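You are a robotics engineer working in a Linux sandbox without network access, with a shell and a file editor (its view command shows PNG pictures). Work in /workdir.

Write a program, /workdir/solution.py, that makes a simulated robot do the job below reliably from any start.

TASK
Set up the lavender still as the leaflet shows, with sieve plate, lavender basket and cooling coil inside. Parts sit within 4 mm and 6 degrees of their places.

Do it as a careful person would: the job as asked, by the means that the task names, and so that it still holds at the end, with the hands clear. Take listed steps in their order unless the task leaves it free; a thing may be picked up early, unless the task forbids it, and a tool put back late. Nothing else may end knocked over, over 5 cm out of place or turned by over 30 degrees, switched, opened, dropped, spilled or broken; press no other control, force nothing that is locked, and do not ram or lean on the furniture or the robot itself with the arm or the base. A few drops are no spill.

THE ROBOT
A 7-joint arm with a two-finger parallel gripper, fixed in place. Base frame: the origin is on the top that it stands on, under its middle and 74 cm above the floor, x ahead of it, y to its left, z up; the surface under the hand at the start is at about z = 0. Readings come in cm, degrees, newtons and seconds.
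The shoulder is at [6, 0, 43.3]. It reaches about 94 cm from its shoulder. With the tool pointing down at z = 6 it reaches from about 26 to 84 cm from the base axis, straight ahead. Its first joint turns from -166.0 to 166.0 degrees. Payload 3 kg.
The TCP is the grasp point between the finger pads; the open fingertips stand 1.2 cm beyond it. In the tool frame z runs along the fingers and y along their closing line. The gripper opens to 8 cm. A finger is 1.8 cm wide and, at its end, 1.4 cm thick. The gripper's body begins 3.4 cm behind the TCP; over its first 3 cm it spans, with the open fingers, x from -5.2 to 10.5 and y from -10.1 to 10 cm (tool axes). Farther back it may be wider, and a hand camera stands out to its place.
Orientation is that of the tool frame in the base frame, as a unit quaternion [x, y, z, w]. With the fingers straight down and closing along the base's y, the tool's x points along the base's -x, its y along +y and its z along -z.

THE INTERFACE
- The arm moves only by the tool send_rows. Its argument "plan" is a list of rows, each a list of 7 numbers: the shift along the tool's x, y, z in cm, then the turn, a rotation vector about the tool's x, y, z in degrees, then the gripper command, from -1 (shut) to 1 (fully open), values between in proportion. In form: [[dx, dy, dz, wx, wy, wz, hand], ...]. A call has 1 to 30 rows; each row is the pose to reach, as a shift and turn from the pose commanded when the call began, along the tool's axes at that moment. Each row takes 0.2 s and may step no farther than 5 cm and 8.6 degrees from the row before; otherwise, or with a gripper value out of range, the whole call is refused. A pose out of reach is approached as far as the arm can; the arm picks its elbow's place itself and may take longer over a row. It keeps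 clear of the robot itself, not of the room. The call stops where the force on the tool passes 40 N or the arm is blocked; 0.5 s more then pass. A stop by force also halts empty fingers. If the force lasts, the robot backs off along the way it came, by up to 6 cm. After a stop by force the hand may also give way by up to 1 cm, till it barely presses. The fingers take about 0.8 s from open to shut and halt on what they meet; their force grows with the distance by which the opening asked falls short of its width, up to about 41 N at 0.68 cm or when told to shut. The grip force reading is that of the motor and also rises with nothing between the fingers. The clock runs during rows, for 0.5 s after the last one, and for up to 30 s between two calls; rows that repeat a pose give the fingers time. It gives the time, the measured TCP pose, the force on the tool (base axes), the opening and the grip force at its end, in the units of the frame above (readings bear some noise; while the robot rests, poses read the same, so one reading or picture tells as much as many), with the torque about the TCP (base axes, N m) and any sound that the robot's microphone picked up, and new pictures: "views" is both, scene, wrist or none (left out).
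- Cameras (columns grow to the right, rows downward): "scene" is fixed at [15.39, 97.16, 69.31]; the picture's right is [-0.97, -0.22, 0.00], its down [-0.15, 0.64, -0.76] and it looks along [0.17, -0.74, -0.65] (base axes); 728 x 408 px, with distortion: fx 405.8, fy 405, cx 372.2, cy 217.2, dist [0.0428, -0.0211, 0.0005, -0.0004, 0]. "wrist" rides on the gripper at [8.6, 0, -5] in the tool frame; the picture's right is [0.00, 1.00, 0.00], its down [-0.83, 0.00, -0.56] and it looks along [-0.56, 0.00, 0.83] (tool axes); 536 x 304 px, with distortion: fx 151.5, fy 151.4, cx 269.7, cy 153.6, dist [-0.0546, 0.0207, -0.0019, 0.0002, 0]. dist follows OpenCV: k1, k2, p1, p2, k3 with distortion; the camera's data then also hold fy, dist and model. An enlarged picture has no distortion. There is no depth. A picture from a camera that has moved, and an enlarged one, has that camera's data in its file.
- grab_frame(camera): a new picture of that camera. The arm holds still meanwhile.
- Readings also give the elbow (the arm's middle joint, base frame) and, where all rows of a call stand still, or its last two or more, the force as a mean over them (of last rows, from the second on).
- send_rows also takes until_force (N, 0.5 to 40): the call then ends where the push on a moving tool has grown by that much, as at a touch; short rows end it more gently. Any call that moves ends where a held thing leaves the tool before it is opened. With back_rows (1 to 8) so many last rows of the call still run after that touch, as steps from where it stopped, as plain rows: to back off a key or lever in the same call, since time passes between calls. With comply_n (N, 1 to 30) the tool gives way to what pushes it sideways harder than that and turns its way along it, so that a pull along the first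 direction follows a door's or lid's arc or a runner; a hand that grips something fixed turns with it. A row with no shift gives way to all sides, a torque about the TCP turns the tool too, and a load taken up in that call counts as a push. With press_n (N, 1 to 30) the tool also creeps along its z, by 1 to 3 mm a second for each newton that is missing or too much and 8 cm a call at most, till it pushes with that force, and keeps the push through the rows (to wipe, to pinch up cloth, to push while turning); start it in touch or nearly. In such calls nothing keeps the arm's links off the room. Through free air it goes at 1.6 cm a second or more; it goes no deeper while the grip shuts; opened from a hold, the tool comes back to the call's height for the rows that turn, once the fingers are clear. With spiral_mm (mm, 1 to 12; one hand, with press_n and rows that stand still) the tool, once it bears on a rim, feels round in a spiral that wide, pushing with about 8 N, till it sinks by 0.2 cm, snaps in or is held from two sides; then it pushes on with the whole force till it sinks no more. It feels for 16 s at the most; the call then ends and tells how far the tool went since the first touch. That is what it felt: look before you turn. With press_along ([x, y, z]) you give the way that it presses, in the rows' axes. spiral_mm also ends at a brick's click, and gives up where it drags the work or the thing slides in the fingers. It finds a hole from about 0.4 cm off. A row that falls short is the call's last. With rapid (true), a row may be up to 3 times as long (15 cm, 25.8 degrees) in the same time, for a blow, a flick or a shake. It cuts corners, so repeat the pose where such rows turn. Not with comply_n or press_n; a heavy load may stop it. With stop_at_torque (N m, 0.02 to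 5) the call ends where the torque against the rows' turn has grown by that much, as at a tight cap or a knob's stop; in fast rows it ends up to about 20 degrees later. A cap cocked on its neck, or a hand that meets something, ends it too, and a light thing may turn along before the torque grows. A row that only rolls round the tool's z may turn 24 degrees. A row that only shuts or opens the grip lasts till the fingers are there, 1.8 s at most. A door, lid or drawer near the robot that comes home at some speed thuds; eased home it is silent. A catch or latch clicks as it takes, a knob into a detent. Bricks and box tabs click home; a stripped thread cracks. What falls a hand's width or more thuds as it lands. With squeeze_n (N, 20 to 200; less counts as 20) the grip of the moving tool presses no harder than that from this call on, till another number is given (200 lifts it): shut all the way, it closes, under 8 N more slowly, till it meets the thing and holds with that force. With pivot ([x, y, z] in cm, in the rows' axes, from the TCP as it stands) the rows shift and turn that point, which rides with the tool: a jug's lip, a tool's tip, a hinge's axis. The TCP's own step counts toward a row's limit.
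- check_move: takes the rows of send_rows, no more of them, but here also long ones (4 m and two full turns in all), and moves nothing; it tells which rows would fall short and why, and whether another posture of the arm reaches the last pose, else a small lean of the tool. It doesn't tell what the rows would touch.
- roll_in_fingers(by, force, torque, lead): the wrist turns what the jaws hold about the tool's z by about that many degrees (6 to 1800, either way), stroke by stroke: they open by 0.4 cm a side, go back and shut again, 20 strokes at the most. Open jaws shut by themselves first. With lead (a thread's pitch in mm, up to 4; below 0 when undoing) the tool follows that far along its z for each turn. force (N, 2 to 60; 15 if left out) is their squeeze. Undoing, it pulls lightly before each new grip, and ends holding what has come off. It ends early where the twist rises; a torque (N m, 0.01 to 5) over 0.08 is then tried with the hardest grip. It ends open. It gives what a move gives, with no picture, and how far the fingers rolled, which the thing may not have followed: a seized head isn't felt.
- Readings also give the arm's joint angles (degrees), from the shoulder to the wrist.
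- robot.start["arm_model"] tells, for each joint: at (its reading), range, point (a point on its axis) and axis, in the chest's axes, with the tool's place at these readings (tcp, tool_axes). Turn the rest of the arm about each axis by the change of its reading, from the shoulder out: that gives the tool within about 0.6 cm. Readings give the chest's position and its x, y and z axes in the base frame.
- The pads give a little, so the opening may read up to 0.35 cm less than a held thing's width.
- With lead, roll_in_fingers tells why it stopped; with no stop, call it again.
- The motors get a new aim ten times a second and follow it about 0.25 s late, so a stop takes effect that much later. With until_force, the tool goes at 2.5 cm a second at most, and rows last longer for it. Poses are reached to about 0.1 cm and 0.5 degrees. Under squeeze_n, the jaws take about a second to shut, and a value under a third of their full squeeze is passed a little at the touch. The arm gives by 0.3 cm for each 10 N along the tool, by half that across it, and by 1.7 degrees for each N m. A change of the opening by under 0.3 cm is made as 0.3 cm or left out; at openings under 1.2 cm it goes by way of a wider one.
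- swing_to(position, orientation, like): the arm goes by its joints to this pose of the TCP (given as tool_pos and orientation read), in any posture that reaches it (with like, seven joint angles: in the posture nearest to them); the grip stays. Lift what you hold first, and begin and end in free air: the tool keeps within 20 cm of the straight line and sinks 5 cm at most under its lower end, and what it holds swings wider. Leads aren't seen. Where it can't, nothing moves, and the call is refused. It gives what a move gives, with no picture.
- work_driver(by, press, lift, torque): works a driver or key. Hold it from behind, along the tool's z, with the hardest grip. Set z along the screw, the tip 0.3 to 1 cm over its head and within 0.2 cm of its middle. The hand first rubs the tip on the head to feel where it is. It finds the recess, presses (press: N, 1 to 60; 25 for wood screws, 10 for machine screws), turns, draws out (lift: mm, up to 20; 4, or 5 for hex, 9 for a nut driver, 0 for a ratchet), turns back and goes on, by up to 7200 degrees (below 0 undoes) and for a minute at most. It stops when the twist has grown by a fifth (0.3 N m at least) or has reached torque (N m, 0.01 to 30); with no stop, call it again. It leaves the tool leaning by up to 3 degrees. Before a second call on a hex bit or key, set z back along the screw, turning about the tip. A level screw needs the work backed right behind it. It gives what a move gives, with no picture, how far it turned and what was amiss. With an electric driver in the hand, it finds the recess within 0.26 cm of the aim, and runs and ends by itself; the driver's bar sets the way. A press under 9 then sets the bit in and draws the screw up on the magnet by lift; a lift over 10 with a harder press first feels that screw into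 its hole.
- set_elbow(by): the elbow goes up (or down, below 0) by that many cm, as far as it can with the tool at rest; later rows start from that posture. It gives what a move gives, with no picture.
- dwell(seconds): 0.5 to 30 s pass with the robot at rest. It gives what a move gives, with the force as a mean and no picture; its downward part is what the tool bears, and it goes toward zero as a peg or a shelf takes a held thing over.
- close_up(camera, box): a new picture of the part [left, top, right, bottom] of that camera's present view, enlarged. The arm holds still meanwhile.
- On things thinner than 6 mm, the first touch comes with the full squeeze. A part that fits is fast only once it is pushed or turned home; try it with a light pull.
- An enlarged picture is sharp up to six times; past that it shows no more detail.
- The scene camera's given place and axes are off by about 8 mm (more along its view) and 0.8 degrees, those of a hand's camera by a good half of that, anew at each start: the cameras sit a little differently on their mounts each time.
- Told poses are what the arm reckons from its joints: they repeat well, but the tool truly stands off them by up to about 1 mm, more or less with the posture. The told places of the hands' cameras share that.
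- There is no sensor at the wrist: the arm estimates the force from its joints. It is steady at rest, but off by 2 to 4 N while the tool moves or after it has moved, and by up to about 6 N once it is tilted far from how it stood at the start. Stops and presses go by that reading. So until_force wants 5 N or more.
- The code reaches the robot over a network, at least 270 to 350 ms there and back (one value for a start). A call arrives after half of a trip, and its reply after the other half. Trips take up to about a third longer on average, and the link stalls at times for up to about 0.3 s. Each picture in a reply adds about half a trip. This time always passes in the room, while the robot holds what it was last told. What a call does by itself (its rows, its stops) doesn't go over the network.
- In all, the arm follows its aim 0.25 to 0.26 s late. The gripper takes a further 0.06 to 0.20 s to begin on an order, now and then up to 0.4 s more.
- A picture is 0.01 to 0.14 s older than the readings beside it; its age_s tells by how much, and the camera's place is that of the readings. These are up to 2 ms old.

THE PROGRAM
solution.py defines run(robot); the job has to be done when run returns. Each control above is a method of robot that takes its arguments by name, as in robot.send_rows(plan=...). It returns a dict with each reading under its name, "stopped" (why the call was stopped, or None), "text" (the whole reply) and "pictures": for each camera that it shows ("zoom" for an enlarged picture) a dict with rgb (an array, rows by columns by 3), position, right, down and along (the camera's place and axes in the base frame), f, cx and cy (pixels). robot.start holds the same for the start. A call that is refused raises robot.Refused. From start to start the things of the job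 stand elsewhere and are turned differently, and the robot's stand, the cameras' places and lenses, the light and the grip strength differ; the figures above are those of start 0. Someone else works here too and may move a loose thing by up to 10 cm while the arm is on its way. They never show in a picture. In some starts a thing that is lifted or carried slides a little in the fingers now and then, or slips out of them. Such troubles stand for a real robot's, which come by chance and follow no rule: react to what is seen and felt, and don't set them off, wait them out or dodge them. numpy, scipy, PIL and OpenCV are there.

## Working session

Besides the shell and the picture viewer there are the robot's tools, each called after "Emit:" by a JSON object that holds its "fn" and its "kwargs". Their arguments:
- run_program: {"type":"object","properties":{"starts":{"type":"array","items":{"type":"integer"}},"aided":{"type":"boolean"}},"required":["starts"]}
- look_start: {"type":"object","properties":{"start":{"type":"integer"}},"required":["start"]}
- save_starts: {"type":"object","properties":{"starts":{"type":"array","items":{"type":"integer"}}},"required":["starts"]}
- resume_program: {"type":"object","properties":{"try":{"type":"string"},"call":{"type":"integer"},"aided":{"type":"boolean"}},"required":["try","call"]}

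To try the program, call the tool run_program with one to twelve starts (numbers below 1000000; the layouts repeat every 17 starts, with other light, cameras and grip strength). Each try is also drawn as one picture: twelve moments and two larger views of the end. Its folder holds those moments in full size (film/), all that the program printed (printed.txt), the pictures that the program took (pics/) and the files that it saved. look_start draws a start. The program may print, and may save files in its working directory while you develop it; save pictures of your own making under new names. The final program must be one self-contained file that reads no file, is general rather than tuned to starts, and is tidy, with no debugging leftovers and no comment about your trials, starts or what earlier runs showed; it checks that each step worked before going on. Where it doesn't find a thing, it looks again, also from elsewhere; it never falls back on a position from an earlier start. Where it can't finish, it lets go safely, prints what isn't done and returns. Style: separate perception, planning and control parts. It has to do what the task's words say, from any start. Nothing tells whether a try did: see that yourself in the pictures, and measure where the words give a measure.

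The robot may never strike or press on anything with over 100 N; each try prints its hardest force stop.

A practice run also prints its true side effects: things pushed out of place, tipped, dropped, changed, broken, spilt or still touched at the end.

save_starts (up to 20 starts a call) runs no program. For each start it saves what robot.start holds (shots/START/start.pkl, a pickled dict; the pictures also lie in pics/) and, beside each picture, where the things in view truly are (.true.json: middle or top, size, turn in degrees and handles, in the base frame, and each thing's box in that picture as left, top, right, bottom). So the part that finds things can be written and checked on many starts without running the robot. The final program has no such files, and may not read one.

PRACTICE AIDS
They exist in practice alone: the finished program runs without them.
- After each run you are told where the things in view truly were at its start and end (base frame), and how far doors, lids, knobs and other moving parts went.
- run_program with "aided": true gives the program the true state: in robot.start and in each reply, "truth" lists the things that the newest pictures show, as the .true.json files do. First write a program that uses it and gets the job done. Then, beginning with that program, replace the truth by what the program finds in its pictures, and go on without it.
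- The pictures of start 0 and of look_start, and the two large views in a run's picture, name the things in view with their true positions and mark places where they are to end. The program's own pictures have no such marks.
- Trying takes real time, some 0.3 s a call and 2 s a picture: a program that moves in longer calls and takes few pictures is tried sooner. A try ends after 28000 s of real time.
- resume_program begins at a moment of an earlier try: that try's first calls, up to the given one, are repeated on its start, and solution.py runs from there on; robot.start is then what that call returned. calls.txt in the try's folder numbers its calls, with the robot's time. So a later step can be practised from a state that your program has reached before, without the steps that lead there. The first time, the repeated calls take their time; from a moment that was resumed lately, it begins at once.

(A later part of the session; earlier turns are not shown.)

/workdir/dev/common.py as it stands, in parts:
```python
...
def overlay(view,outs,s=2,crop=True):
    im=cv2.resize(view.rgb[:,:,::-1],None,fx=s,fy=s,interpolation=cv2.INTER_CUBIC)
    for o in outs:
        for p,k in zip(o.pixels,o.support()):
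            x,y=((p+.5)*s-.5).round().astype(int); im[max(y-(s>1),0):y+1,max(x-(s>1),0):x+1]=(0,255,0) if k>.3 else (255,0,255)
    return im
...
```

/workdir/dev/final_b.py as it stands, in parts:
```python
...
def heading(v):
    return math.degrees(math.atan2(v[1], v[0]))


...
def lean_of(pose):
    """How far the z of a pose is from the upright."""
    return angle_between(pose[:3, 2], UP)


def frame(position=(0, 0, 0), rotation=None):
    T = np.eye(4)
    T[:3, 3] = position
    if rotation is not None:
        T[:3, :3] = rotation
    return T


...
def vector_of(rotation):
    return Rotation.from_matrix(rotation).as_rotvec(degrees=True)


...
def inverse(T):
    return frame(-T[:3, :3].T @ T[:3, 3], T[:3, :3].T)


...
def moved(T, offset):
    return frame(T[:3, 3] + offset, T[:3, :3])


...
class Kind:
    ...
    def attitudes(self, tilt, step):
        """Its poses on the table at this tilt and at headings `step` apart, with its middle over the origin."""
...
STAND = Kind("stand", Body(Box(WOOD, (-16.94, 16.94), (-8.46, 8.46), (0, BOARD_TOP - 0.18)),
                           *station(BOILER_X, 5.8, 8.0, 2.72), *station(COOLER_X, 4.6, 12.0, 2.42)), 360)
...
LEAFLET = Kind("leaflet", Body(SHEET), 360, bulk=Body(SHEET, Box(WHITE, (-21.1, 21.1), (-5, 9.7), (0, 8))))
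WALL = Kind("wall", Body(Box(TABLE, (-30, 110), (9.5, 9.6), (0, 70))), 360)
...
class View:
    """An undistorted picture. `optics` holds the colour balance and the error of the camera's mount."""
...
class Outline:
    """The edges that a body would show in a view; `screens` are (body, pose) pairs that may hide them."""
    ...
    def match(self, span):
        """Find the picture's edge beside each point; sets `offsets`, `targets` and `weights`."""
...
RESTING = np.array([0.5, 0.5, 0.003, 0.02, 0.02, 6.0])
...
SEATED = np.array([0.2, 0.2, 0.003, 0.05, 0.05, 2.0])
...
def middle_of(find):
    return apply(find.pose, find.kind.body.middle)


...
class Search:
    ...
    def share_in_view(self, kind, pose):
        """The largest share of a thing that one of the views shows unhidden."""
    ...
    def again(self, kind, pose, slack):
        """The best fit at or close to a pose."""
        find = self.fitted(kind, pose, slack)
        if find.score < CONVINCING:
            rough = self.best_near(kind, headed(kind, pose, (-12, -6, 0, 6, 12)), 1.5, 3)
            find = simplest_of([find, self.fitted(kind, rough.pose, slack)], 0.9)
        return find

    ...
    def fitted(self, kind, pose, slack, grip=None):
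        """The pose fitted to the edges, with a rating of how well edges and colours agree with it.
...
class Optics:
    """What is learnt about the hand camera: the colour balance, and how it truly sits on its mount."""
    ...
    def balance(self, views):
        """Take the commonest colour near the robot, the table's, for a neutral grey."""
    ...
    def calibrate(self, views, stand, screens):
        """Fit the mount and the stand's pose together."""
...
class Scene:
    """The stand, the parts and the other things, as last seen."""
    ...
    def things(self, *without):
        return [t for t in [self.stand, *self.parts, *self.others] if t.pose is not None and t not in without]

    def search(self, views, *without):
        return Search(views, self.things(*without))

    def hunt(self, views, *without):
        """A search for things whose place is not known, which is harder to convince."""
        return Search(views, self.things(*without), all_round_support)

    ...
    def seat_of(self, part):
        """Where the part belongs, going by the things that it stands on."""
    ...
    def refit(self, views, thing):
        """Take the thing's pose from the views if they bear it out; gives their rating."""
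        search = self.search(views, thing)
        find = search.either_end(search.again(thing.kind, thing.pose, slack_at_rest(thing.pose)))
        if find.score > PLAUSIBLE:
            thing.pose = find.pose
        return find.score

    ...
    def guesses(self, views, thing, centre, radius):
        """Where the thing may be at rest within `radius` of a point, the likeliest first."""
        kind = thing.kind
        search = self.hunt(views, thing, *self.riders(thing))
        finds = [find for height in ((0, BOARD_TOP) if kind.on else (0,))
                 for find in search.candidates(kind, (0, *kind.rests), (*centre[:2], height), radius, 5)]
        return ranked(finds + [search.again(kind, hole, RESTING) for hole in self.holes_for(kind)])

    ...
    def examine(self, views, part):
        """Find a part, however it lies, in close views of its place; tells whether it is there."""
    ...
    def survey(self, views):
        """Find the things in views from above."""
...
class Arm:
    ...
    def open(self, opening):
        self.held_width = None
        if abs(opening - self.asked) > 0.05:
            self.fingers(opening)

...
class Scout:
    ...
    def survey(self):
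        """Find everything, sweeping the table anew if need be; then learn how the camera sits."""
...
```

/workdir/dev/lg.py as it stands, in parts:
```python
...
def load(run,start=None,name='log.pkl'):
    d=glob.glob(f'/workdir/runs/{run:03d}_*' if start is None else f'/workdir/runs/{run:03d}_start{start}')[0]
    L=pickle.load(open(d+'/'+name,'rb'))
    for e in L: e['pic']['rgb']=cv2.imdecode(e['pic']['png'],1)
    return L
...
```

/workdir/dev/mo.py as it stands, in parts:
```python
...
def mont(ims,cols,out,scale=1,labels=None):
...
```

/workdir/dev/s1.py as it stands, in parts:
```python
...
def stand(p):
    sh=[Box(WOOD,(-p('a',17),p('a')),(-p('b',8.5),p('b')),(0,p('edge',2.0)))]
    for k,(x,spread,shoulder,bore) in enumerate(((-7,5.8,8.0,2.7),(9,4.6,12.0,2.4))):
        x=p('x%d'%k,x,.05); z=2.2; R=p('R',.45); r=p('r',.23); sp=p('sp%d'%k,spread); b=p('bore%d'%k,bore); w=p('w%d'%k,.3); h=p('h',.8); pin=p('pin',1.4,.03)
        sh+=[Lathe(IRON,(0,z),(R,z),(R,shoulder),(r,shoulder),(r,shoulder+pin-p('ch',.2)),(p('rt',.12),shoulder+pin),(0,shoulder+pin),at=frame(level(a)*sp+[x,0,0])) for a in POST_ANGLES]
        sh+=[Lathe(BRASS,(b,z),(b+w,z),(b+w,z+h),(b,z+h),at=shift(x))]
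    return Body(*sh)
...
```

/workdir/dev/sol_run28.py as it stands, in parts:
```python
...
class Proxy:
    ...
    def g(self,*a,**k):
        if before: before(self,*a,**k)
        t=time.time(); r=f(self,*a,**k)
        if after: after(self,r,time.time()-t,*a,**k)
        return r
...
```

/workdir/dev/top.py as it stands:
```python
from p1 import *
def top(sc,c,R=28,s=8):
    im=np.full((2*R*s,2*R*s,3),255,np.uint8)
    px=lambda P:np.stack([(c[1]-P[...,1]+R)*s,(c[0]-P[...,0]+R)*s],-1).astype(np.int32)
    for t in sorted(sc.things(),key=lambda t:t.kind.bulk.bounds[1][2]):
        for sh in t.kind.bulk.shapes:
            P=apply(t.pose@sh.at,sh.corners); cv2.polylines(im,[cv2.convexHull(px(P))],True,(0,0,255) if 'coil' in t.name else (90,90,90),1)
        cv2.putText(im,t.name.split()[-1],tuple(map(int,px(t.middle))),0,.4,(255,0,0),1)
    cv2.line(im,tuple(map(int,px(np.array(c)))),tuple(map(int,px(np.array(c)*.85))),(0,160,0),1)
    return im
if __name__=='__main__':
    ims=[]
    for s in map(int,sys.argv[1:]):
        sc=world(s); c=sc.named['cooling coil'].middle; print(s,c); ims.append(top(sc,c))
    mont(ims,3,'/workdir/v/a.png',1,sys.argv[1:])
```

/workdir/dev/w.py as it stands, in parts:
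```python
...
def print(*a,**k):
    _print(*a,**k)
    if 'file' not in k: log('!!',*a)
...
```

```bash
cd /workdir && cat src/d_things.py
```

```text
# ======================================================================
# What is known beforehand: the robot's own shape and the shapes of the things
# ======================================================================

FINGERTIP, FULL_OPENING = 1.2, 8.0
PAD_AHEAD, PAD_BEHIND, PAD_ASIDE = 1.1, 0.6, 0.85  # how far a pad reaches from the TCP
LENS = np.array([8.6, 0.0, -5.0])
CLEAR_SIGHT = unit([-0.4, 0.0, 0.92])  # a line of sight from the lens that passes well clear of the fingers

PALM = Body(
    Box(HAND, (-1.85, 1.85), (-10.2, 10.2), (-3.4, -5.0)),
    Box(HAND, (-2.25, 2.25), (-10.4, 10.4), (-5.0, -7.0)),
    Box(HAND, (-2.8, 2.8), (-10.4, 10.4), (-7.0, -10.0)),
    Box(HAND, (-3.5, 3.5), (-10.0, 10.0), (-10.0, -15.0)),
    Box(HAND, (-5.3, -2.0), (-2.1, 2.1), (-4.3, -8.5)),
    Box(HAND, (-1.4, 1.4), (-1.4, 1.4), (-1.4, 1.4), at=shift(9.0, 0, -6.6) @ turn(y=-34)),
    Box(HAND, (0, 6.5), (-0.7, 0.7), (-0.7, 0.7), at=shift(2.5, 0, -9.6) @ turn(y=-23)),
    tube(HAND, 4.8, (0, 0, -10.5), (0, 0, -18)),
)


@functools.lru_cache(maxsize=None)
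def fingers_at(opening):
    """The fingers in the tool's frame when they are this far apart."""
    boxes = []
    for side in (0, 180):
        at = turn(z=side) @ shift(y=opening / 2)
        boxes += [Box(HAND, (-0.9, 0.9), (0, 1.45), (-0.7, FINGERTIP), at=at),
                  Box(HAND, (-1.0, 1.0), (-0.55, 0), (-2.2, 0), at=at @ shift(0, 1.45, -0.6) @ turn(x=33)),
                  Box(HAND, (-1.05, 1.05), (1.1, 2.65), (-3.4, -2.2), at=at)]
    return Body(*boxes)


def pad_faces(opening, beyond=0.0, count=13):
    """Points in the tool's frame on the faces of the two pads, which are taken to reach so far `beyond` their edges."""
    x, z = np.linspace(-0.9 - beyond, 0.9 + beyond, count), np.linspace(-0.7 - beyond, FINGERTIP + beyond, count)
    return np.stack(np.meshgrid(x, [-opening / 2, opening / 2], z), axis=-1).reshape(-1, 3)


PLINTH = Body(Box(IRON, (-20, 15), (-12.8, 22), (7, 10)), tube(IRON, 12.0, (0, 0, 0), (0, 0, 7)),
              tube(IRON, 3.5, (-16, 17.5, 10), (-16, 17.5, 100)), tube(HAND, 8.0, (5, 0, 10), (5, 0, 46)))


class Hold:
    """A stretch of a part, from `low` to `high` along the z of `at`, that the pads can squeeze along its y.

    Between the two `blind` tilts of the hand, the camera would see too little of the part."""

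    def __init__(self, width, low, high, at=None, cost=0.0, blind=(0, 0)):
        self.width, self.low, self.high, self.cost, self.blind = width, low, high, cost, blind
        self.at = np.eye(4) if at is None else at


class Kind:
    """A kind of thing. `period` is the turn after which it looks the same (0: round); `bulk` is the room it takes.

    A part goes `depth` deep into its `seat`, a pose in the frame of the thing that it stands `on`.
    `weight` is its centre of mass, `rests` are the tilts in which it can lie on the table, `downs` those in which it
    may be let go there, the most upright first, and `stowed` is its pose on the parts board, if that has a hole for it.
    A part with a `dial` is round but for the needle on its top, which has this heading."""

    def __init__(self, name, body, period=0, bulk=None, on=None, seat=None, depth=0.0, holds=(), weight=0.0, rests=(),
                 downs=(0,), stowed=None, dial=None):
        self.name, self.body, self.bulk, self.downs, self.dial = name, body, bulk or body, downs, dial
        self.round, self.period = not period, period if dial is None else 360
        self.on, self.seat, self.depth, self.holds, self.rests, self.stowed = on, seat, depth, holds, rests, stowed
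        self.weight = np.array([0.0, 0.0, weight]) if np.isscalar(weight) else np.array(weight, float)

    def points(self):
        return self.bulk.surface(0.6 if self.on else 0.9 if self.bulk.reach < 25 else 2.5)

    def colours(self):
        """The materials by which it stands out from the table."""
        shapes = self.body.shapes if self.on else self.body.shapes[:1]
        materials = {material for shape in shapes for material in shape.materials}
        return list(materials - {STEEL, WHITE, IRON} or materials)

    @property
    def pale(self):
        return set(self.colours) <= {STEEL, WHITE}

    def spins(self, pose):
        """All the poses in which it looks as it does in this one."""
        return [pose @ turn(z=a) for a in range(0, 360, self.period or 10)]

    def spun(self, pose, near):
        """Of all the poses in which it looks as it does in `pose`, the one most like `near`."""
        relative = pose[:3, :3].T @ near[:3, :3]
        angle = math.degrees(math.atan2(relative[1, 0] - relative[0, 1], relative[0, 0] + relative[1, 1]))
        return pose @ turn(z=round(angle / self.period) * self.period if self.period else angle)

    def alike(self, first, second, distance, angle):
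        """Whether it looks the same in two poses, to within this distance of its middle and this angle."""
        centred = [pose @ frame(self.body.middle) for pose in (self.spun(first, second), second)]
        return close(*centred, distance, angle)

    def attitudes(self, tilt, step):
        """Its poses on the table at this tilt and at headings `step` apart, with its middle over the origin."""
        pose = turn(x=tilt)
        middle = apply(pose, self.body.middle)
        pose = moved(pose, [-middle[0], -middle[1], -apply(pose, self.body.corners)[:, 2].min()])
        span = 360 if tilt % 180 else 1 if self.round else self.period
        return [turn(z=yaw) @ pose for yaw in np.arange(0, span, step)]


BOILER_X, COOLER_X, BOARD_TOP, POST_ANGLES = -7.0, 9.0, 2.2, (90, 210, 330)
NECK_SPAN = COOLER_X - BOILER_X
SOCKETS = (0, 0, 7.0), (0, 0, 14.0)  # the mouths for the swan neck, on the dome and on the coil


def station(x, spread, shoulder, bore):
    """Three posts with pins round a brass ring."""
    z = BOARD_TOP
    posts = [Lathe(IRON, (0, z), (0.45, z), (0.45, shoulder), (0.22, shoulder), (0.22, shoulder + 1.17),
                   (0.13, shoulder + 1.4), (0, shoulder + 1.4), at=frame(level(a) * spread + [x, 0, 0]))
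             for a in POST_ANGLES]
    return [Lathe(BRASS, (bore, z), (bore + 0.28, z), (bore + 0.28, z + 0.6), (bore, z + 0.6), at=shift(x)), *posts]


def ring_kind(name, inner, outer, spread, seat):
    lugs = [Lathe(IRON, (0.4, 0), (0.74, 0), (0.74, 1), (0.27, 1), (0.27, 0.2), at=frame(level(a) * spread))
            for a in POST_ANGLES]
    body = Body(Lathe(IRON, (inner, 0), (outer, 0), (outer, 1), (inner + 0.12, 1), (inner, 0.88)), *lugs)
    holds = [Hold(outer - inner, 0, 1, turn(z=aside) @ shift(y=-(inner + outer) / 2) @ turn(z=flip), abs(aside) / 100)
             for aside in (0, -14, 14, -28, 28) for flip in (0, 180)]
    return Kind(name, body, 120, on="stand", seat=seat, depth=1.4, holds=holds, weight=0.5)


def swan_neck_body():
    bends = [(0, 0, 7.4), (5.05, 0, 7.85), (11.05, 0, 7.05), (15.5, 0, 5.6), (NECK_SPAN, 0, 3.8), (NECK_SPAN, 0, 1.8)]
    return Body(
        Lathe(BRASS, (0, 3.8), (0.42, 3.8), (0.55, 3.95), (0.55, 5.2), (1, 5.2), (1, 5.55), COPPER, (0.9, 5.55),
              BRASS, (0.9, 8.5), (0.9, 10.1), (0.54, 10.1), (0.34, 9.9), (0.34, 8), (0, 8)),
        Lathe(BRASS, (0, 0), (0.42, 0), (0.55, 0.15), (0.55, 1.4), (1, 1.4), (1, 1.8), (0, 1.8), at=shift(NECK_SPAN)),
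        *[tube(COPPER, 0.64, a, b) for a, b in zip(bends, bends[1:])])


def swan_neck_holds():
    """On the sloping tube, from above or from either side, and on the thermometer's socket."""
    rolls, slope = (0, -15, 15, -30, 30, -60, 60, -90, 90), 7.6
    on_tube = [Hold(1.28, -0.3, 0.3, shift(7.0, 0, 7.6) @ turn(x=roll) @ turn(z=flip - slope * level(roll)[1]),
                    abs(roll) / 25) for flip in (0, 180) for roll in rolls]
    return on_tube + [Hold(1.8, 8.5, 10.1, turn(z=side), 3) for side in (-90, 90)]


STAND = Kind("stand", Body(Box(WOOD, (-16.94, 16.94), (-8.46, 8.46), (0, BOARD_TOP - 0.18)),
                           *station(BOILER_X, 5.8, 8.0, 2.72), *station(COOLER_X, 4.6, 12.0, 2.42)), 360)

# The parts, in the order of the leaflet.
PARTS = (
    Kind("spirit burner",
         Body(Lathe(BRASS, (0, 0), (2.3, 0), (2.5, 0.2), (2.5, 2.2), STEEL, (0.6, 3), (0.6, 3.8), WHITE, (0.3, 3.8),
                    (0.3, 4.4), (0.2, 4.5), (0, 4.5))),
         on="stand", seat=shift(BOILER_X, 0, BOARD_TOP), depth=0.7, weight=1.4, rests=(90, 130), downs=(0, 25, 90),
         holds=[Hold(5.0, 0.4, 2.2), Hold(1.2, 3.0, 3.8)]),
    ring_kind("large ring", 4.0, 5.2, 5.8, shift(BOILER_X, 0, 8.0)),
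    Kind("boiler",
         Body(Lathe(COPPER, (0, 0), (3.55, 0), (3.9, 0.45), (3.9, 0.9), (4.7, 0.9), (4.7, 1.2), (5, 2.15), (5, 3.4),
                    (4.3, 4.8), (2.9, 5.8), BRASS, (2.9, 6.2), (2.9, 7.8), (2.68, 7.8), COPPER, (2.6, 7.68), (2.6, 6.2),
                    (2, 6.2), (2, 5.8), (3, 4), (3, 0.5), (0, 0.5))),
         on="large ring", seat=shift(z=0.1), depth=0.9, weight=3.3, rests=(90, 115, 180), downs=(0, 15, 90),
         holds=[Hold(5.8, 5.8, 7.8)]),
    Kind("sieve plate",
         Body(Lathe(STEEL, (0, 0), (2.35, 0), (2.5, 0.15), (2.5, 0.3), (0.59, 0.3), (0.59, 2.28), (0.5, 2.4),
                    (0, 2.4))),
         on="boiler", seat=shift(z=6.2), depth=1.6, weight=0.5, rests=(132,), downs=(0, 30, 55, 132),
         holds=[Hold(1.2, 0.3, 2.4), Hold(5.0, 0.0, 0.3, cost=3)]),
    Kind("short column",
         Body(Lathe(BRASS, (2.2, 0), (2.4, 0), (2.52, 0.15), (2.52, 1.1), (2.88, 1.1), COPPER, (2.85, 1.9), (2.85, 7.5),
                    (2.65, 7.5), (2.55, 7.38), (2.55, 2.25), (1.93, 2.25), BRASS, (1.93, 2.1), (2.2, 1.9))),
         on="boiler", seat=shift(z=6.72), depth=1.1, weight=3.5, rests=(90, 180), downs=(0, 90),
         holds=[Hold(5.7, 2.0, 7.5)]),
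    Kind("lavender basket",
         Body(Lathe(PURPLE, (0, 0), (2.37, 0), STEEL, (2.37, 3.87), (2.37, 4), PURPLE, (2.21, 4), STEEL, (0.59, 4),
                    (0.59, 6.97), (0.5, 7.1), (0, 7.1))),
         on="short column", seat=shift(z=2.28), depth=5.2, weight=2.4, rests=(90,), downs=(0, 90),
         holds=[Hold(1.2, 4.0, 7.1), Hold(4.7, 0.2, 4.0, cost=3)]),
    Kind("onion dome",
         Body(Lathe(BRASS, (2.25, 0), (2.36, 0), (2.48, 0.15), (2.48, 1), (2.85, 1), COPPER, (2.85, 1.3), (3.4, 1.9),
                    (3.57, 2.65), (3.4, 3.5), (2.72, 4.3), BRASS, (1.09, 5.2), (1.09, 7), (0.82, 7), COPPER,
                    (0.63, 6.78), (0.63, 4.5), (2.25, 3))),
         on="short column", seat=shift(z=6.5), depth=1.0, weight=2.9, rests=(65, 123), downs=(0, 65),
         holds=[Hold(2.15, 5.2, 7.0), Hold(7.1, 1.9, 3.5, cost=4)]),
    Kind("blue flask",
         Body(Lathe(BLUE, (0, 0), (1.95, 0), (2.2, 0.3), (2.2, 2), (1.15, 3.42), (1.15, 5.2), (0.89, 5.2),
                    (0.78, 5.07), (0.78, 3.4), (0, 3.4))),
         on="stand", seat=shift(COOLER_X, 0, BOARD_TOP), depth=0.7, weight=1.9, rests=(90, 109, 180),
         downs=(0, 15, 90), holds=[Hold(2.3, 3.45, 5.2), Hold(4.4, 0.3, 2.0, cost=3)]),
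    Kind("funnel",
         Body(Lathe(WHITE, (0.32, 0), (0.62, 0), (0.75, 0.12), (0.75, 1.4), (1.2, 1.4), (2, 2.6), (2, 3.6), (1.68, 3.6),
                    (1.68, 2.6), (0.32, 1.55))),
         on="blue flask", seat=shift(z=3.8), depth=1.4, weight=2.2, rests=(62, 90, 180), downs=(0, 62, 85, 105),
         stowed=shift(8, -7, 0.6), holds=[Hold(4.0, 2.6, 3.6), Hold(1.5, 0.1, 1.4, cost=3)]),
    ring_kind("small ring", 2.67, 4.0, 4.6, shift(COOLER_X, 0, 12.0)),
    Kind("tall cooler",
         Body(Lathe(COPPER, (0.42, 0), (2.25, 0), (2.58, 0.33), (2.58, 0.9), (2.9, 0.9), BRASS, (2.9, 2.95),
                    COPPER, (2.9, 3.05), BRASS, (2.9, 7.95), COPPER, (2.9, 8.05), (2.9, 10), (2.73, 10), (2.6, 9.76),
                    (2.6, 1.2), (1.38, 1.2), (0.42, 0.6))),
         on="small ring", seat=shift(z=0.1), depth=0.9, weight=4.3, rests=(90, 180), downs=(0, 90),
         holds=[Hold(5.8, 1.0, 10.0)]),
    Kind("cooling coil",
         Body(Lathe(COPPER, (0, 0), (0.25, 0), (0.35, 0.1), BRASS, (0.35, 2), (1.17, 2.55), (1.17, 2.9), (0, 2.9)),
              tube(COPPER, 1.9, (0, 0, 3.6), (0, 0, 9.7)),
              Lathe(BRASS, (0, 11), (2.5, 11), (2.5, 11.3), (1.09, 11.3), (1.09, 14), (0.82, 14), (0.63, 13.78),
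                    (0.63, 12), (0, 12))),
         on="tall cooler", seat=shift(z=-1.6), depth=11.6, weight=8.0, rests=(86,), downs=(86,), stowed=shift(1, -7),
         holds=[Hold(2.15, 11.4, 14.0, blind=(-100, -35)), Hold(3.9, 5.0, 9.7, cost=3)]),
    Kind("swan neck", swan_neck_body(), 360, on="onion dome", seat=shift(z=1.8), depth=1.4, weight=(6.9, 0, 6.2),
         rests=(90, -90), downs=(90, -90), stowed=shift(z=0.6),
         holds=swan_neck_holds()),
    Kind("thermometer",
         Body(Lathe(STEEL, (0, 0), (0.18, 0), (0.3, 0.1), (0.3, 1.5), (1.67, 1.5), (1.67, 2.7), WHITE, (1.62, 2.8),
                    (0, 2.8))),
         on="swan neck", seat=shift(z=8.6), depth=1.5, weight=2.1, rests=(45, 90, 180), downs=(0, 45, 70, 100),
         stowed=shift(15, -7, 0.5), dial=200.0,
         holds=[Hold(3.33, 1.5, 2.8, turn(z=a)) for a in range(0, 360, 20)]
         + [Hold(0.6, 0.1, 1.5, turn(z=a), 3) for a in range(0, 360, 45)]),
)

# What else stands on the table. The wall is behind the leaflet.
PARTS_BOARD = Kind("parts board", Body(Box(WOOD, (-2.5, 18.5), (-9.5, 2.5), (0, 2)),
                                       Box(WOOD, (-2, 2), (-2, 2), (2, 5.8))), 360)
HOLE_DEPTH = 2.0
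SHEET = Box(PRINT, (-21.1, 21.1), (0, 0.2), (0, 30.3), at=shift(0, -9.6, 0.2) @ turn(x=-29.5))
LEAFLET = Kind("leaflet", Body(SHEET), 360, bulk=Body(SHEET, Box(WHITE, (-21.1, 21.1), (-5, 9.7), (0, 8))))
WALL = Kind("wall", Body(Box(TABLE, (-30, 110), (9.5, 9.6), (0, 70))), 360)
PLANT = Kind("lavender plant",
             Body(Lathe(CLAY, (0, 0), (4, 0), (5.3, 8), (5.45, 10.3), (4.9, 10.3), IRON, (4.3, 8.2), (0, 8.2))),
             bulk=Body(Lathe(CLAY, (0, 0), (4, 0), (5.6, 10), (9.3, 14), (9.3, 23), (7.5, 27), (7, 32.5), (0, 32.5))))
PHIAL = Kind("oil phial", Body(Lathe(GLASS, (0, 0), (1.7, 0), WHITE, (1.7, 1.3), GLASS, (1.7, 4.3), (1.7, 4.8),
                                     (0.9, 6.3), IRON, (0.9, 6.55), (0.9, 8), (0, 8))))


class Thing:
    """A thing of some kind; its pose is None while it is unknown."""

    def __init__(self, kind, pose=None):
        self.kind, self.name, self.pose, self.seated = kind, kind.name, pose, False

    @property
    def middle(self):
        return apply(self.pose, self.kind.body.middle)
```

```bash
cd /workdir && cat dev/common.py dev/vv.py; cat dev/sv3.py | head -40; cat src/a_math.py
```

```text
import os,sys,pickle,time,json; sys.path.insert(0,'/workdir/dev')
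exec(open('/workdir/dev/head.py').read())
for _f in sorted(f[:-3] for f in os.listdir('/workdir/src')): exec(open(f'/workdir/src/{_f}.py').read())
from lg import load,bgr,mont
np.set_printoptions(precision=2,suppress=True,linewidth=170)
def overlay(view,outs,s=2,crop=True):
    im=cv2.resize(view.rgb[:,:,::-1],None,fx=s,fy=s,interpolation=cv2.INTER_CUBIC)
    for o in outs:
        for p,k in zip(o.pixels,o.support()):
            x,y=((p+.5)*s-.5).round().astype(int); im[max(y-(s>1),0):y+1,max(x-(s>1),0):x+1]=(0,255,0) if k>.3 else (255,0,255)
    return im
class Opt:
    def __init__(s): s.mount=np.eye(4); s.gain=np.ones(3)
def mkview(e,o=None): return View(e['pic'],o or Opt(),frame(e['p'],e['R']),e['w'])
def truthof(L):
    T={}
    for e in L:
        for t in e['truth'] or []: T.setdefault(t['name'],t)
    return T
from worlds import *
KINDS['wall']=WALL
def views_of(run,start=''):
    d=glob.glob(f'/workdir/runs/{run:03d}_start{start}*')[0]; return pickle.load(open(d+'/views.pkl','rb'))
def view_of(e,o=None):
    if o is None: o=Optics(); o.mount,o.gain=e['mount'],e['gain']
    T=e['told']; pic=dict(rgb=cv2.imdecode(e['png'],1),right=T[:3,0],down=T[:3,1],along=T[:3,2],position=T[:3,3],f=e['f'],cx=e['centre'][0],cy=e['centre'][1])
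    return View(pic,o,e['tool'],e['opening'])
def scene_of(snap,o=None):
    sc=Scene(o or Optics())
    for n,p,*seated in snap:
        if n in sc.named: sc.named[n].pose=p; sc.named[n].seated=bool(seated and seated[0])
        else: sc.others.append(Thing(KINDS[n],p))
    return sc
def draw(e,names,key='after',s=2):
    v=view_of(e); sc=scene_of(e[key]); outs=[]
    for t in sc.things():
        if any(n in t.name for n in names) and v.shows(t.middle,t.kind.body.reach):
            outs.append(Outline(v,v.camera,t.kind.body,t.pose,screens_before(v,t.middle,t.kind.body.reach,sc.search([v],t).screens)).match(2))
    return overlay(v,outs,s)
if __name__=='__main__':
    run,start=(sys.argv[1].split(':')+[''])[:2]; V={e['n']:e for e in views_of(int(run),start)}
    ns=[int(x) for x in sys.argv[3:]]; names=sys.argv[2].split(',')
    mont([draw(V[n],names) for n in ns],2 if len(ns)>1 else 1,'/workdir/v/a.png',1 if len(ns)<2 else 0.62,ns)
"""sv3.py first step : replay the first sweep of the logged runs; keeps the finds that competed"""
from vv import *
dirs=sorted(d for d in glob.glob('/workdir/runs/0*') if int(d.split('/')[-1][:3])>=24 and os.path.exists(d+'/views.pkl'))[::-1]
G=Scene.survey.__globals__; f=G['assigned']; got=[]
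def spy(finds,least):
    got.append([(x.score,x.kind.name,x.pose) for x in finds]); return f(finds,least)
G['assigned']=spy
for d in dirs[int(sys.argv[1])::int(sys.argv[2])]:
    out='finds/'+d.split('/')[-1]+'.pkl'
    if os.path.exists(out): continue
    try:
        V=pickle.load(open(d+'/views.pkl','rb'))
        first=[e for e in V if e['n']<34 and abs(e['f']/V[0]['f']-1)<.01]; V=None
        if len(first)<12: continue
        T={u['name']:u['centre'] for e in first for u in e['truth']}
        o=Optics(); sc=Scene(o); views=[view_of(e,o) for e in first]; got.clear()
        o.balance(views); sc.survey(views)
        pickle.dump(dict(finds=got[-1],truth=T),open(out,'wb'))
        print(d[-12:],[t.name for t in sc.missing()],[(p.name,p.middle.round()) for p in sc.parts if p.pose is not None and p.name in T and np.linalg.norm(p.middle-T[p.name])>2.5],flush=True)
    except Exception as e: print(d,repr(e)[:80],flush=True)
# ======================================================================
# Frames and small helpers (cm, degrees, newtons)
# ======================================================================

UP = np.array([0.0, 0.0, 1.0])


def unit(v):
    v = np.asarray(v, float)
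    return v / np.maximum(np.linalg.norm(v, axis=-1, keepdims=True), 1e-12)


def wrap(angle, period=360.0):
    return (angle + period / 2) % period - period / 2


def heading(v):
    return math.degrees(math.atan2(v[1], v[0]))


def level(angle):
    """The horizontal unit vector with this heading."""
    a = math.radians(angle)
    return np.array([math.cos(a), math.sin(a), 0.0])


def lean_of(pose):
    """How far the z of a pose is from the upright."""
    return angle_between(pose[:3, 2], UP)


def frame(position=(0, 0, 0), rotation=None):
    T = np.eye(4)
    T[:3, 3] = position
    if rotation is not None:
        T[:3, :3] = rotation
    return T


def rotation_of(vector):
    """Rotation matrix of a rotation vector in degrees."""
    return cv2.Rodrigues(np.radians(np.asarray(vector, float)))[0]


def vector_of(rotation):
    return Rotation.from_matrix(rotation).as_rotvec(degrees=True)


def turn(x=0.0, y=0.0, z=0.0):
    return frame(rotation=rotation_of((x, y, z)))


def shift(x=0.0, y=0.0, z=0.0):
    return frame((x, y, z))


def inverse(T):
    return frame(-T[:3, :3].T @ T[:3, 3], T[:3, :3].T)


def apply(T, points):
    return np.asarray(points) @ T[:3, :3].T + T[:3, 3]


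def moved(T, offset):
    return frame(T[:3, 3] + offset, T[:3, :3])


def swing(a, b):
    """The smallest rotation that takes direction a to direction b."""
    a, b = unit(a), unit(b)
    axis = np.cross(a, b)
    if np.linalg.norm(axis) < 1e-9:
        axis = np.cross(a, np.eye(3)[np.argmin(np.abs(a))])
    return rotation_of(unit(axis) * angle_between(a, b))


def angle_between(a, b):
    return math.degrees(math.atan2(np.linalg.norm(np.cross(a, b)), np.dot(a, b)))


def gap(A, B):
    """Distance and angle between two poses."""
    cosine = (np.trace(A[:3, :3].T @ B[:3, :3]) - 1) / 2
    return np.linalg.norm(A[:3, 3] - B[:3, 3]), math.degrees(math.acos(np.clip(cosine, -1, 1)))


def close(A, B, distance, angle):
    return bool(np.all(np.less(gap(A, B), (distance, angle))))


def between(A, B, share):
    vector = vector_of(A[:3, :3].T @ B[:3, :3])
    return frame(A[:3, 3] + share * (B[:3, 3] - A[:3, 3]), A[:3, :3] @ rotation_of(share * vector))


def tool_down(position, yaw=0.0, tilt=0.0):
    """A tool pose whose camera faces `yaw`; a positive tilt swings the fingers that way."""
    return frame(position) @ turn(z=yaw) @ turn(y=180.0 - tilt)
```

```bash
cd /workdir/dev && cat > rp.py <<'EOF'
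"""helpers: views from the pics of a plain run"""
from vv import *
def plain(d,o,opening=lambda n:8.0):
    d='/workdir/runs/'+d+'/pics/'; out={}
    j=json.load(open(d+'000_wrist.json')); 
    def told(j):
        u,_,v=np.linalg.svd(np.array([j['right'],j['down'],j['along']],float).T); return frame(j['position'],u@v)
    S=pickle.load(open('/workdir/shots/0/start.pkl','rb')); T0=frame(S['tool_pos'],Rotation.from_quat(S['orientation']).as_matrix())
    lens=inverse(T0)@told(S['pictures']['wrist'])
    class L(dict):
        def __missing__(s,n):
            j=json.load(open(d+'%03d_zoom.json'%n)); j['rgb']=cv2.imread(d+'%03d_zoom.png'%n)[:,:,::-1].copy()
            s[n]=View(j,o,told(j)@inverse(lens),opening(n)); return s[n]
    V=L(); V.ns=sorted(int(f[:3]) for f in os.listdir(d) if f.endswith('zoom.png')); return V
EOF
cat > r1.py <<'EOF'
from rp import *
o=Optics(); sc=Scene(o); V=plain('040_start216',o,lambda n: 8.0 if n<55 else 7.0 if n<62 else 4.9)
sweep=[V[n] for n in V.ns if n<=35]
o.balance(sweep); sc.survey(sweep)
print(sc.stand.middle,o.mount[:3,3],vector_of(o.mount[:3,:3]))
st=sc.stand; old=st.pose.copy(); new=moved(old,(1.2,4.9,0))
def sco(n):
    s=sc.search([V[n]],st); h=sc.hunt([V[n]],st)
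    return n,'share %.2f'%s.share_in_view(STAND,old),['%.2f'%f.score for f in (s.fitted(STAND,old,SEATED),s.again(STAND,old,RESTING),s.fitted(STAND,new,RESTING))],'hunt',['%.2f'%f.score for f in (h.fitted(STAND,old,SEATED),h.again(STAND,old,RESTING),h.fitted(STAND,new,RESTING))],[(round(g.score,2),middle_of(g).round(1)) for g in sc.guesses([V[n]],st,st.middle,14.0)[:2]]
for n in (42,46,48,52,56,72,81,82,91,99,100): print(*sco(n))
pickle.dump(dict(things=[(t.name,t.pose) for t in sc.things()],mount=o.mount,gain=o.gain),open('w216.pkl','wb'))
o.calibrate(sweep+[V[n] for n in (42,46,48,52)],st,sc.search(sweep,st).screens)
print(sc.stand.middle,o.mount[:3,3],vector_of(o.mount[:3,:3]))
EOF
OMP_NUM_THREADS=1 python3 r1.py
```

```text
[27.91 25.21  6.7 ] [ 0.27 -0.26 -0.58] [-0.11  0.25  0.44]
42 share 1.00 ['0.34', '0.68', '0.17'] hunt ['0.22', '0.64', '0.08'] [(np.float64(0.64), array([27.5, 25.7,  6.7]))]
46 share 1.00 ['0.17', '0.25', '0.65'] hunt ['0.06', '0.09', '0.60'] [(np.float64(0.61), array([29.1, 30.1,  6.7]))]
48 share 1.00 ['0.18', '0.30', '0.67'] hunt ['0.06', '0.11', '0.65'] [(np.float64(0.65), array([29.2, 30.1,  6.7]))]
52 share 0.99 ['0.15', '0.15', '0.53'] hunt ['0.06', '0.06', '0.46'] [(np.float64(0.61), array([28.9, 30.7,  6.7]))]
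56 share 0.89 ['0.27', '0.27', '0.55'] hunt ['0.14', '0.15', '0.48'] [(np.float64(0.51), array([28.6, 30.5,  6.7]))]
72 share 0.64 ['0.14', '0.14', '0.51'] hunt ['0.06', '0.06', '0.47'] [(np.float64(0.47), array([28.9, 30.8,  6.7]))]
81 share 0.41 ['0.11', '0.14', '0.29'] hunt ['0.04', '0.06', '0.22'] [(np.float64(0.06), array([29.8, 43. ,  6.7]))]
82 share 0.57 ['0.15', '0.17', '0.42'] hunt ['0.06', '0.08', '0.38'] [(np.float64(0.38), array([29.2, 30.2,  6.7]))]
91 share 0.70 ['0.17', '0.18', '0.55'] hunt ['0.08', '0.08', '0.49'] [(np.float64(0.49), array([28.9, 30.1,  6.7]))]
99 share 0.62 ['0.15', '0.20', '0.41'] hunt ['0.06', '0.11', '0.33'] []
100 share 0.71 ['0.20', '0.28', '0.50'] hunt ['0.10', '0.15', '0.42'] [(np.float64(0.42), array([28.6, 30.2,  6.7]))]
[27.75 25.44  6.7 ] [ 0.62 -0.21 -0.6 ] [-0.14  0.34 -0.03]
```

```bash
cd /workdir && cat runs/040_start212/printed.txt | uniq -c; ls runs/040_start212/film; python3 - <<'EOF'
import re
L=[l.split() for l in open('/workdir/runs/040_start212/calls.txt')]
print(len(L), L[-1])
prev=0
for l in L:
    t=float(l[1])
    if t-prev>9: print(l,round(t-prev))
    prev=t
EOF
```

```text
      3 spirit burner: the hand's way is blocked
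      1 funnel: it has left the fingers
     18 funnel: there is no way to get at it
      1 Stopped: the funnel could not be seated.
      1 Not in place: funnel, small ring, tall cooler, cooling coil, swan neck, thermometer.
00_0s.png
01_36s.png
02_108s.png
03_143s.png
04_210s.png
05_299s.png
06_436s.png
07_613s.png
08_850s.png
09_1009s.png
10_1225s.png
11_1414s.png
585 ['585', '1413.6', 's', 'send_rows']
['32', '70.7', 's', 'swing_to'] 31
['43', '101.1', 's', 'send_rows'] 11
['147', '280.5', 's', 'swing_to'] 11
['204', '388.0', 's', 'swing_to'] 24
['299', '550.6', 's', 'swing_to'] 32
['367', '683.3', 's', 'swing_to'] 12
['398', '764.3', 's', 'swing_to'] 21
['409', '802.1', 's', 'swing_to'] 21
['420', '840.9', 's', 'swing_to'] 22
['431', '879.9', 's', 'swing_to'] 22
['442', '918.5', 's', 'swing_to'] 22
['453', '957.0', 's', 'swing_to'] 22
['464', '995.2', 's', 'swing_to'] 21
['475', '1033.6', 's', 'swing_to'] 22
['486', '1072.0', 's', 'swing_to'] 22
['497', '1110.4', 's', 'swing_to'] 22
['508', '1148.5', 's', 'swing_to'] 22
['519', '1186.5', 's', 'swing_to'] 21
['530', '1225.1', 's', 'swing_to'] 22
['541', '1264.7', 's', 'swing_to'] 23
['552', '1303.5', 's', 'swing_to'] 22
['563', '1341.3', 's', 'swing_to'] 22
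['574', '1379.6', 's', 'swing_to'] 22
['585', '1413.6', 's', 'send_rows'] 18
```

View /workdir/runs/040_start212/film.png

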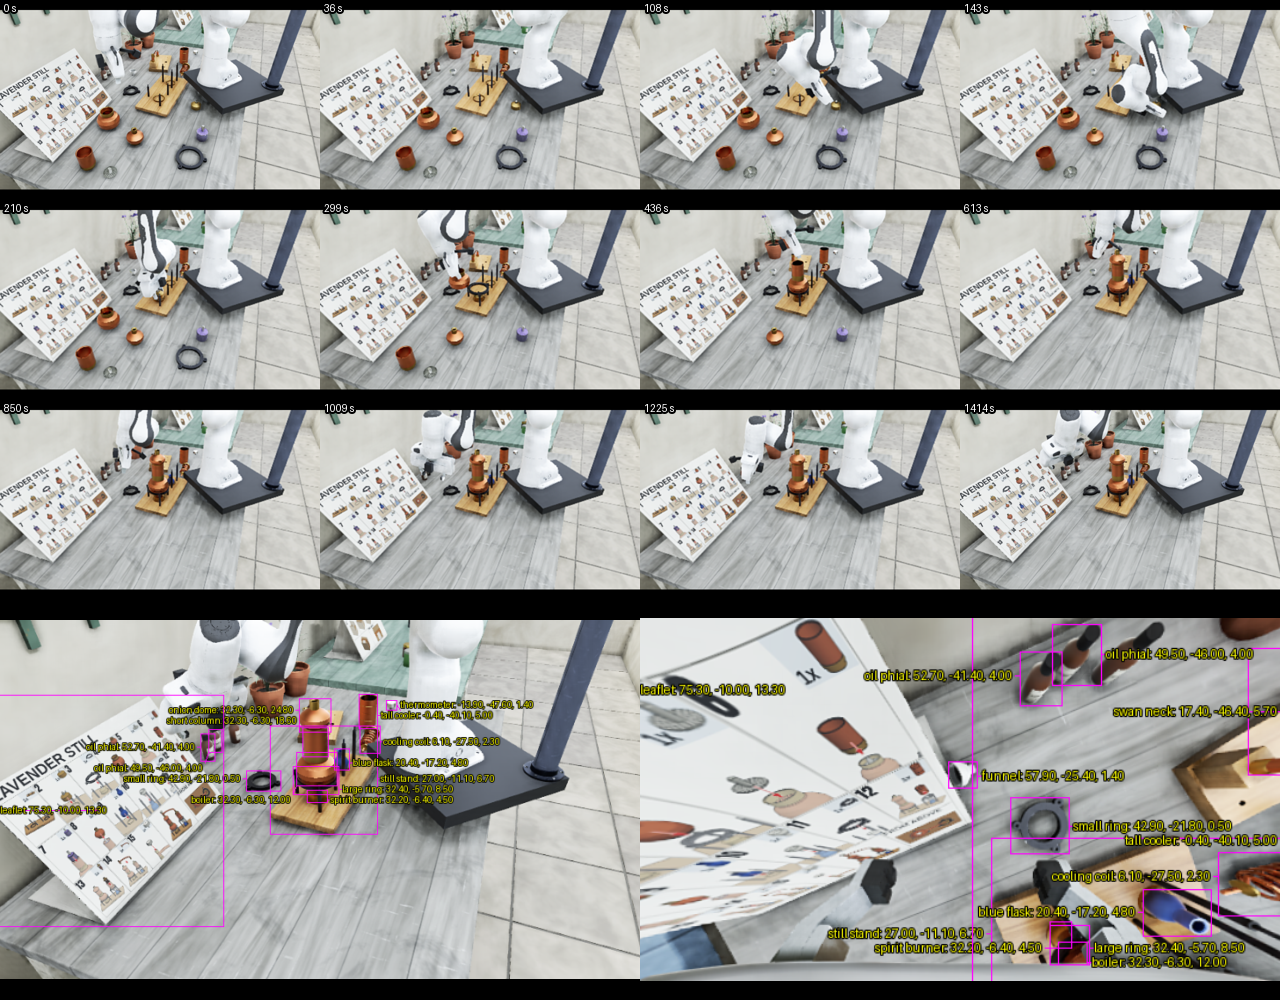

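```bash
cd /workdir/dev && cat p5.py n3.py; cat > r2.py <<'EOF'
from rp import *
o=Optics(); sc=Scene(o); V=plain('040_start212',o)
print(V.ns[:26],V.ns[-12:])
sweep=[V[n] for n in V.ns[:16]]
o.balance(sweep); sc.survey(sweep)
st=sc.stand
o.calibrate(sweep+[V[n] for n in V.ns[16:20]],st,sc.search(sweep,st).screens)
for t in sc.things(st):
    if t.kind is not WALL: sc.refit(sweep,t)
for p in sc.parts[:8]: p.pose=sc.seat_of(p); p.seated=True
f=sc.named['funnel']; f.pose=moved(f.kind.attitudes(62,30)[0],(57.9,-25.4,0))
vs=[V[n] for n in V.ns[-3:]]
print(sc.examine(vs,f),f.middle,lean_of(f.pose),heading(f.pose[:3,2]))
for t in sc.things(): print(t.name,t.middle,heading(t.pose[:3,0]))
pickle.dump(dict(things=[(t.name,t.pose,t.seated) for t in sc.things()],mount=o.mount,gain=o.gain,table=sc.table),open('w212.pkl','wb'))
outs=[overlay(v,[Outline(v,v.camera,t.kind.body,t.pose).match(2) for t in (f,[t for t in sc.others if t.kind is LEAFLET][0])],1) for v in vs]
mont(outs,2,'/workdir/v/a.png',1,[0,1,2])
EOF
OMP_NUM_THREADS=1 python3 r2.py
```

```text
"""p5.py first step count : recovery plans for parts that fell on their way and rolled till they met something; p5.py -r file... replays"""
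from p1 import *
K=Kinematics(START); q=np.array(START['joint angles'],float)
WORLDS={}
def case(seed):
    rng=np.random.default_rng(seed); s=int(rng.integers(17)); sc=world(s); i=int(rng.integers(14))
    for p in sc.parts[:i]: p.pose=sc.seat_of(p); p.seated=True
    part=sc.parts[i]; k=part.kind; seat=sc.seat_of(part); home=part.middle
    rests=[r for r in k.rests if (k.name,r) not in (('funnel',90),) and r!=180 and (k.name,r)!=('thermometer',90)]
    upright=k.downs[0]==0 and k.name!='thermometer'
    rest=0 if not rests or upright and rng.uniform()<.25 else 180 if 180 in k.rests and rng.uniform()<.12 else rests[rng.integers(len(rests))]
    sp=Space(K,sc.things(part))
    for _ in range(500):
        a=rng.uniform(); spot=(a*home+(1-a)*seat[:3,3]+rng.normal(size=3)*4)*(1,1,0)
        pose=moved(turn(z=rng.uniform(0,360))@k.attitudes(rest,400)[0]@turn(z=rng.uniform(0,360)*(k.dial is not None)),spot)
        if sp.clearance(apply(pose,k.points))>0.1: break
    way=level(rng.uniform(0,360))*.2
    for _ in range(int(rng.uniform(2,20 if rest else 10)/.2)):
        if sp.clearance(apply(moved(pose,way),k.points))<0.02: break
        pose=moved(pose,way)
    part.pose=pose
    return s,sc,part,seat,rest,sp.clearance(apply(pose,k.points))
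def solve(seed):
    s,sc,part,seat,rest,clear=case(seed); k=part.kind; spot=part.middle
    class Sc:
        failed=[]
        def planner(s,*w): return Planner(K,sc.things(*w),sc.table,q)
    A=Assembler.__new__(Assembler); A.scene=sc; A.scout=Sc(); A.parked=[]; out=[]; t0=time.time(); ok=False
    for step in range(7):
        plan=A.plan(part)
        if plan is None:
            push=A.scout.planner(part).nudge(k,part.pose); out.append('nudge' if push else 'NOWAY')
            if not push: break
            part.pose=push.outcome; continue
        v=A.scout.planner(part).placing(k,[Goal(seat,k.depth)],plan.grasp)
        ok=v is not None
        if not ok: v=A.scout.planner(part).placing(k,A.parking(A.scout.planner(part),part),plan.grasp); A.parked.append(part)
        if v is None: out.append('NOPARK'); break
        out.append('%s c%.0f'%('seat' if ok else 'park%.0f'%angle_between(v.pose[:3,2],UP),plan.cost))
        part.pose=v.pose; t=lean_of(v.pose)
        if not ok and t>1 and k.downs[0]==0:
            r=max([0]+[r for r in k.rests if r<=t+1])
            if k.name=='funnel': r=min(r,62)
            if abs(r-t)>1:
                P=frame((0,0,0),rotation_of(unit(np.cross(UP,v.pose[:3,2]))*(r-t))@v.pose[:3,:3]); m=apply(v.pose,k.body.middle)-apply(P,k.body.middle)
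                part.pose=moved(P,[m[0],m[1],-apply(P,k.body.corners)[:,2].min()])
        if ok: break
    print('ok ' if ok else 'BAD',seed,'L%d'%s,k.name.split()[-1],rest,spot[:2].round(),'cl%.1f'%clear,' | '.join(out),'%.0fs'%(time.time()-t0),flush=True)
if __name__=='__main__':
    if sys.argv[1]=='-r':
        for seed in sys.argv[2:]: solve(int(seed))
    else:
        a,b,n=map(int,sys.argv[1:4])
        for seed in range(a,a+b*n,b): solve(seed)
from p5 import *
from top import top
import collections
ims=[]
for seed in map(int,sys.argv[1:]):
    s,sc,part,seat,rest,clear=case(seed); k=part.kind; P=Planner(K,sc.things(part),sc.table,q)
    print('==',seed,k.name,part.middle); im=top(sc,part.middle,24,9); cv2.circle(im,(216,216),6,(0,0,255),1); ims.append(im); N=[0]
    def spy(own,aim,way,outcome):
        N[0]+=1
        if N[0]>3: return None
        ahead,room=unit(way),P.space.hand_room; stroke=way+PUSH_GAP*ahead; why=collections.Counter()
        for height,tilt,yaw in itertools.product((-0.5,0.5,1.3,2.1),(0,-13,13,-26,26),range(0,360,15)):
            tools=(tool_down(aim+UP*height-back*ahead,heading(way)+yaw,tilt) for back in np.arange(10,0,-0.2))
            tool=next((t for t in tools if hand_distance(t,0,own)<PUSH_GAP),None)
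            if tool is None: why['none']+=1; continue
            if PALM_FIELD.nearest(columns_of(apply(inverse(tool),own.T)))<1.1: why['palm']+=1; continue
            if any(room(moved(tool,s*stroke),0)<.4 for s in np.linspace(0,1,10)): why['room']+=1; continue
            if hand_distance(moved(tool,PUSH_GAP*ahead),0,own)>.1: why['miss']+=1; continue
            why['ok%.0f'%K.least_costs([tool],K.strain)[0]]+=1
        print(way.round(1),dict(why)); return None
    P.pushing=spy; P.nudge(k,part.pose); print(N,'pushes tried')
mont(ims,3,'/workdir/v/a.png',1,sys.argv[1:])
[6, 7, 9, 12, 13, 16, 18, 19, 22, 24, 25, 28, 30, 31, 34, 36, 37, 41, 45, 48, 52, 58, 59, 64, 65, 69] [595, 599, 603, 607, 611, 615, 618, 622, 626, 630, 634, 638]
True [ 57.96 -25.36   1.6 ] 63.16618974282283 45.82039568951797
stand [ 27.05 -10.93   6.7 ] -137.23088364889097
spirit burner [32.19 -6.18  4.45] -137.23088364889097
large ring [32.64 -6.67  8.5 ] -137.23088364889097
boiler [32.18 -6.18 12.  ] -137.23088364889097
sieve plate [32.18 -6.18 15.5 ] -137.23088364889097
short column [32.18 -6.18 18.57] -137.23088364889097
lavender basket [32.18 -6.18 20.65] -137.23088364889097
onion dome [32.18 -6.18 24.82] -137.23088364889097
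blue flask [ 20.44 -17.04   4.8 ] -137.23088364889097
funnel [ 57.96 -25.36   1.6 ] -14.522304389362633
small ring [ 41.76 -21.51   0.5 ] 50.926946102337745
tall cooler [ -0.11 -39.93   5.  ] 0.00022758332088855898
cooling coil [  6.17 -27.35   2.21] -43.89891153931486
swan neck [ 17.5  -46.28   5.65] -122.61479404544558
thermometer [-13.8 -47.5   1.4] -8.74169780858076e-05
parts board [ 14.55 -44.4    2.9 ] -122.68244540320892
leaflet [74.03 -8.43 13.24] -134.09911820090318
wall [ 54.53 -45.15  34.91] -134.11442271439185
oil phial [ 49.58 -45.8    4.  ] 7.000222902083039e-05
oil phial [ 52.74 -41.23   4.  ] 2.8102528664975715e-05
oil phial [ 42.87 -48.3    4.  ] 0.00014807004691252452
lavender plant [ 26.75 -62.6    5.15] -0.00019430838246222866
lavender plant [ 11.67 -76.55   5.15] 0.00019887467179735508
```

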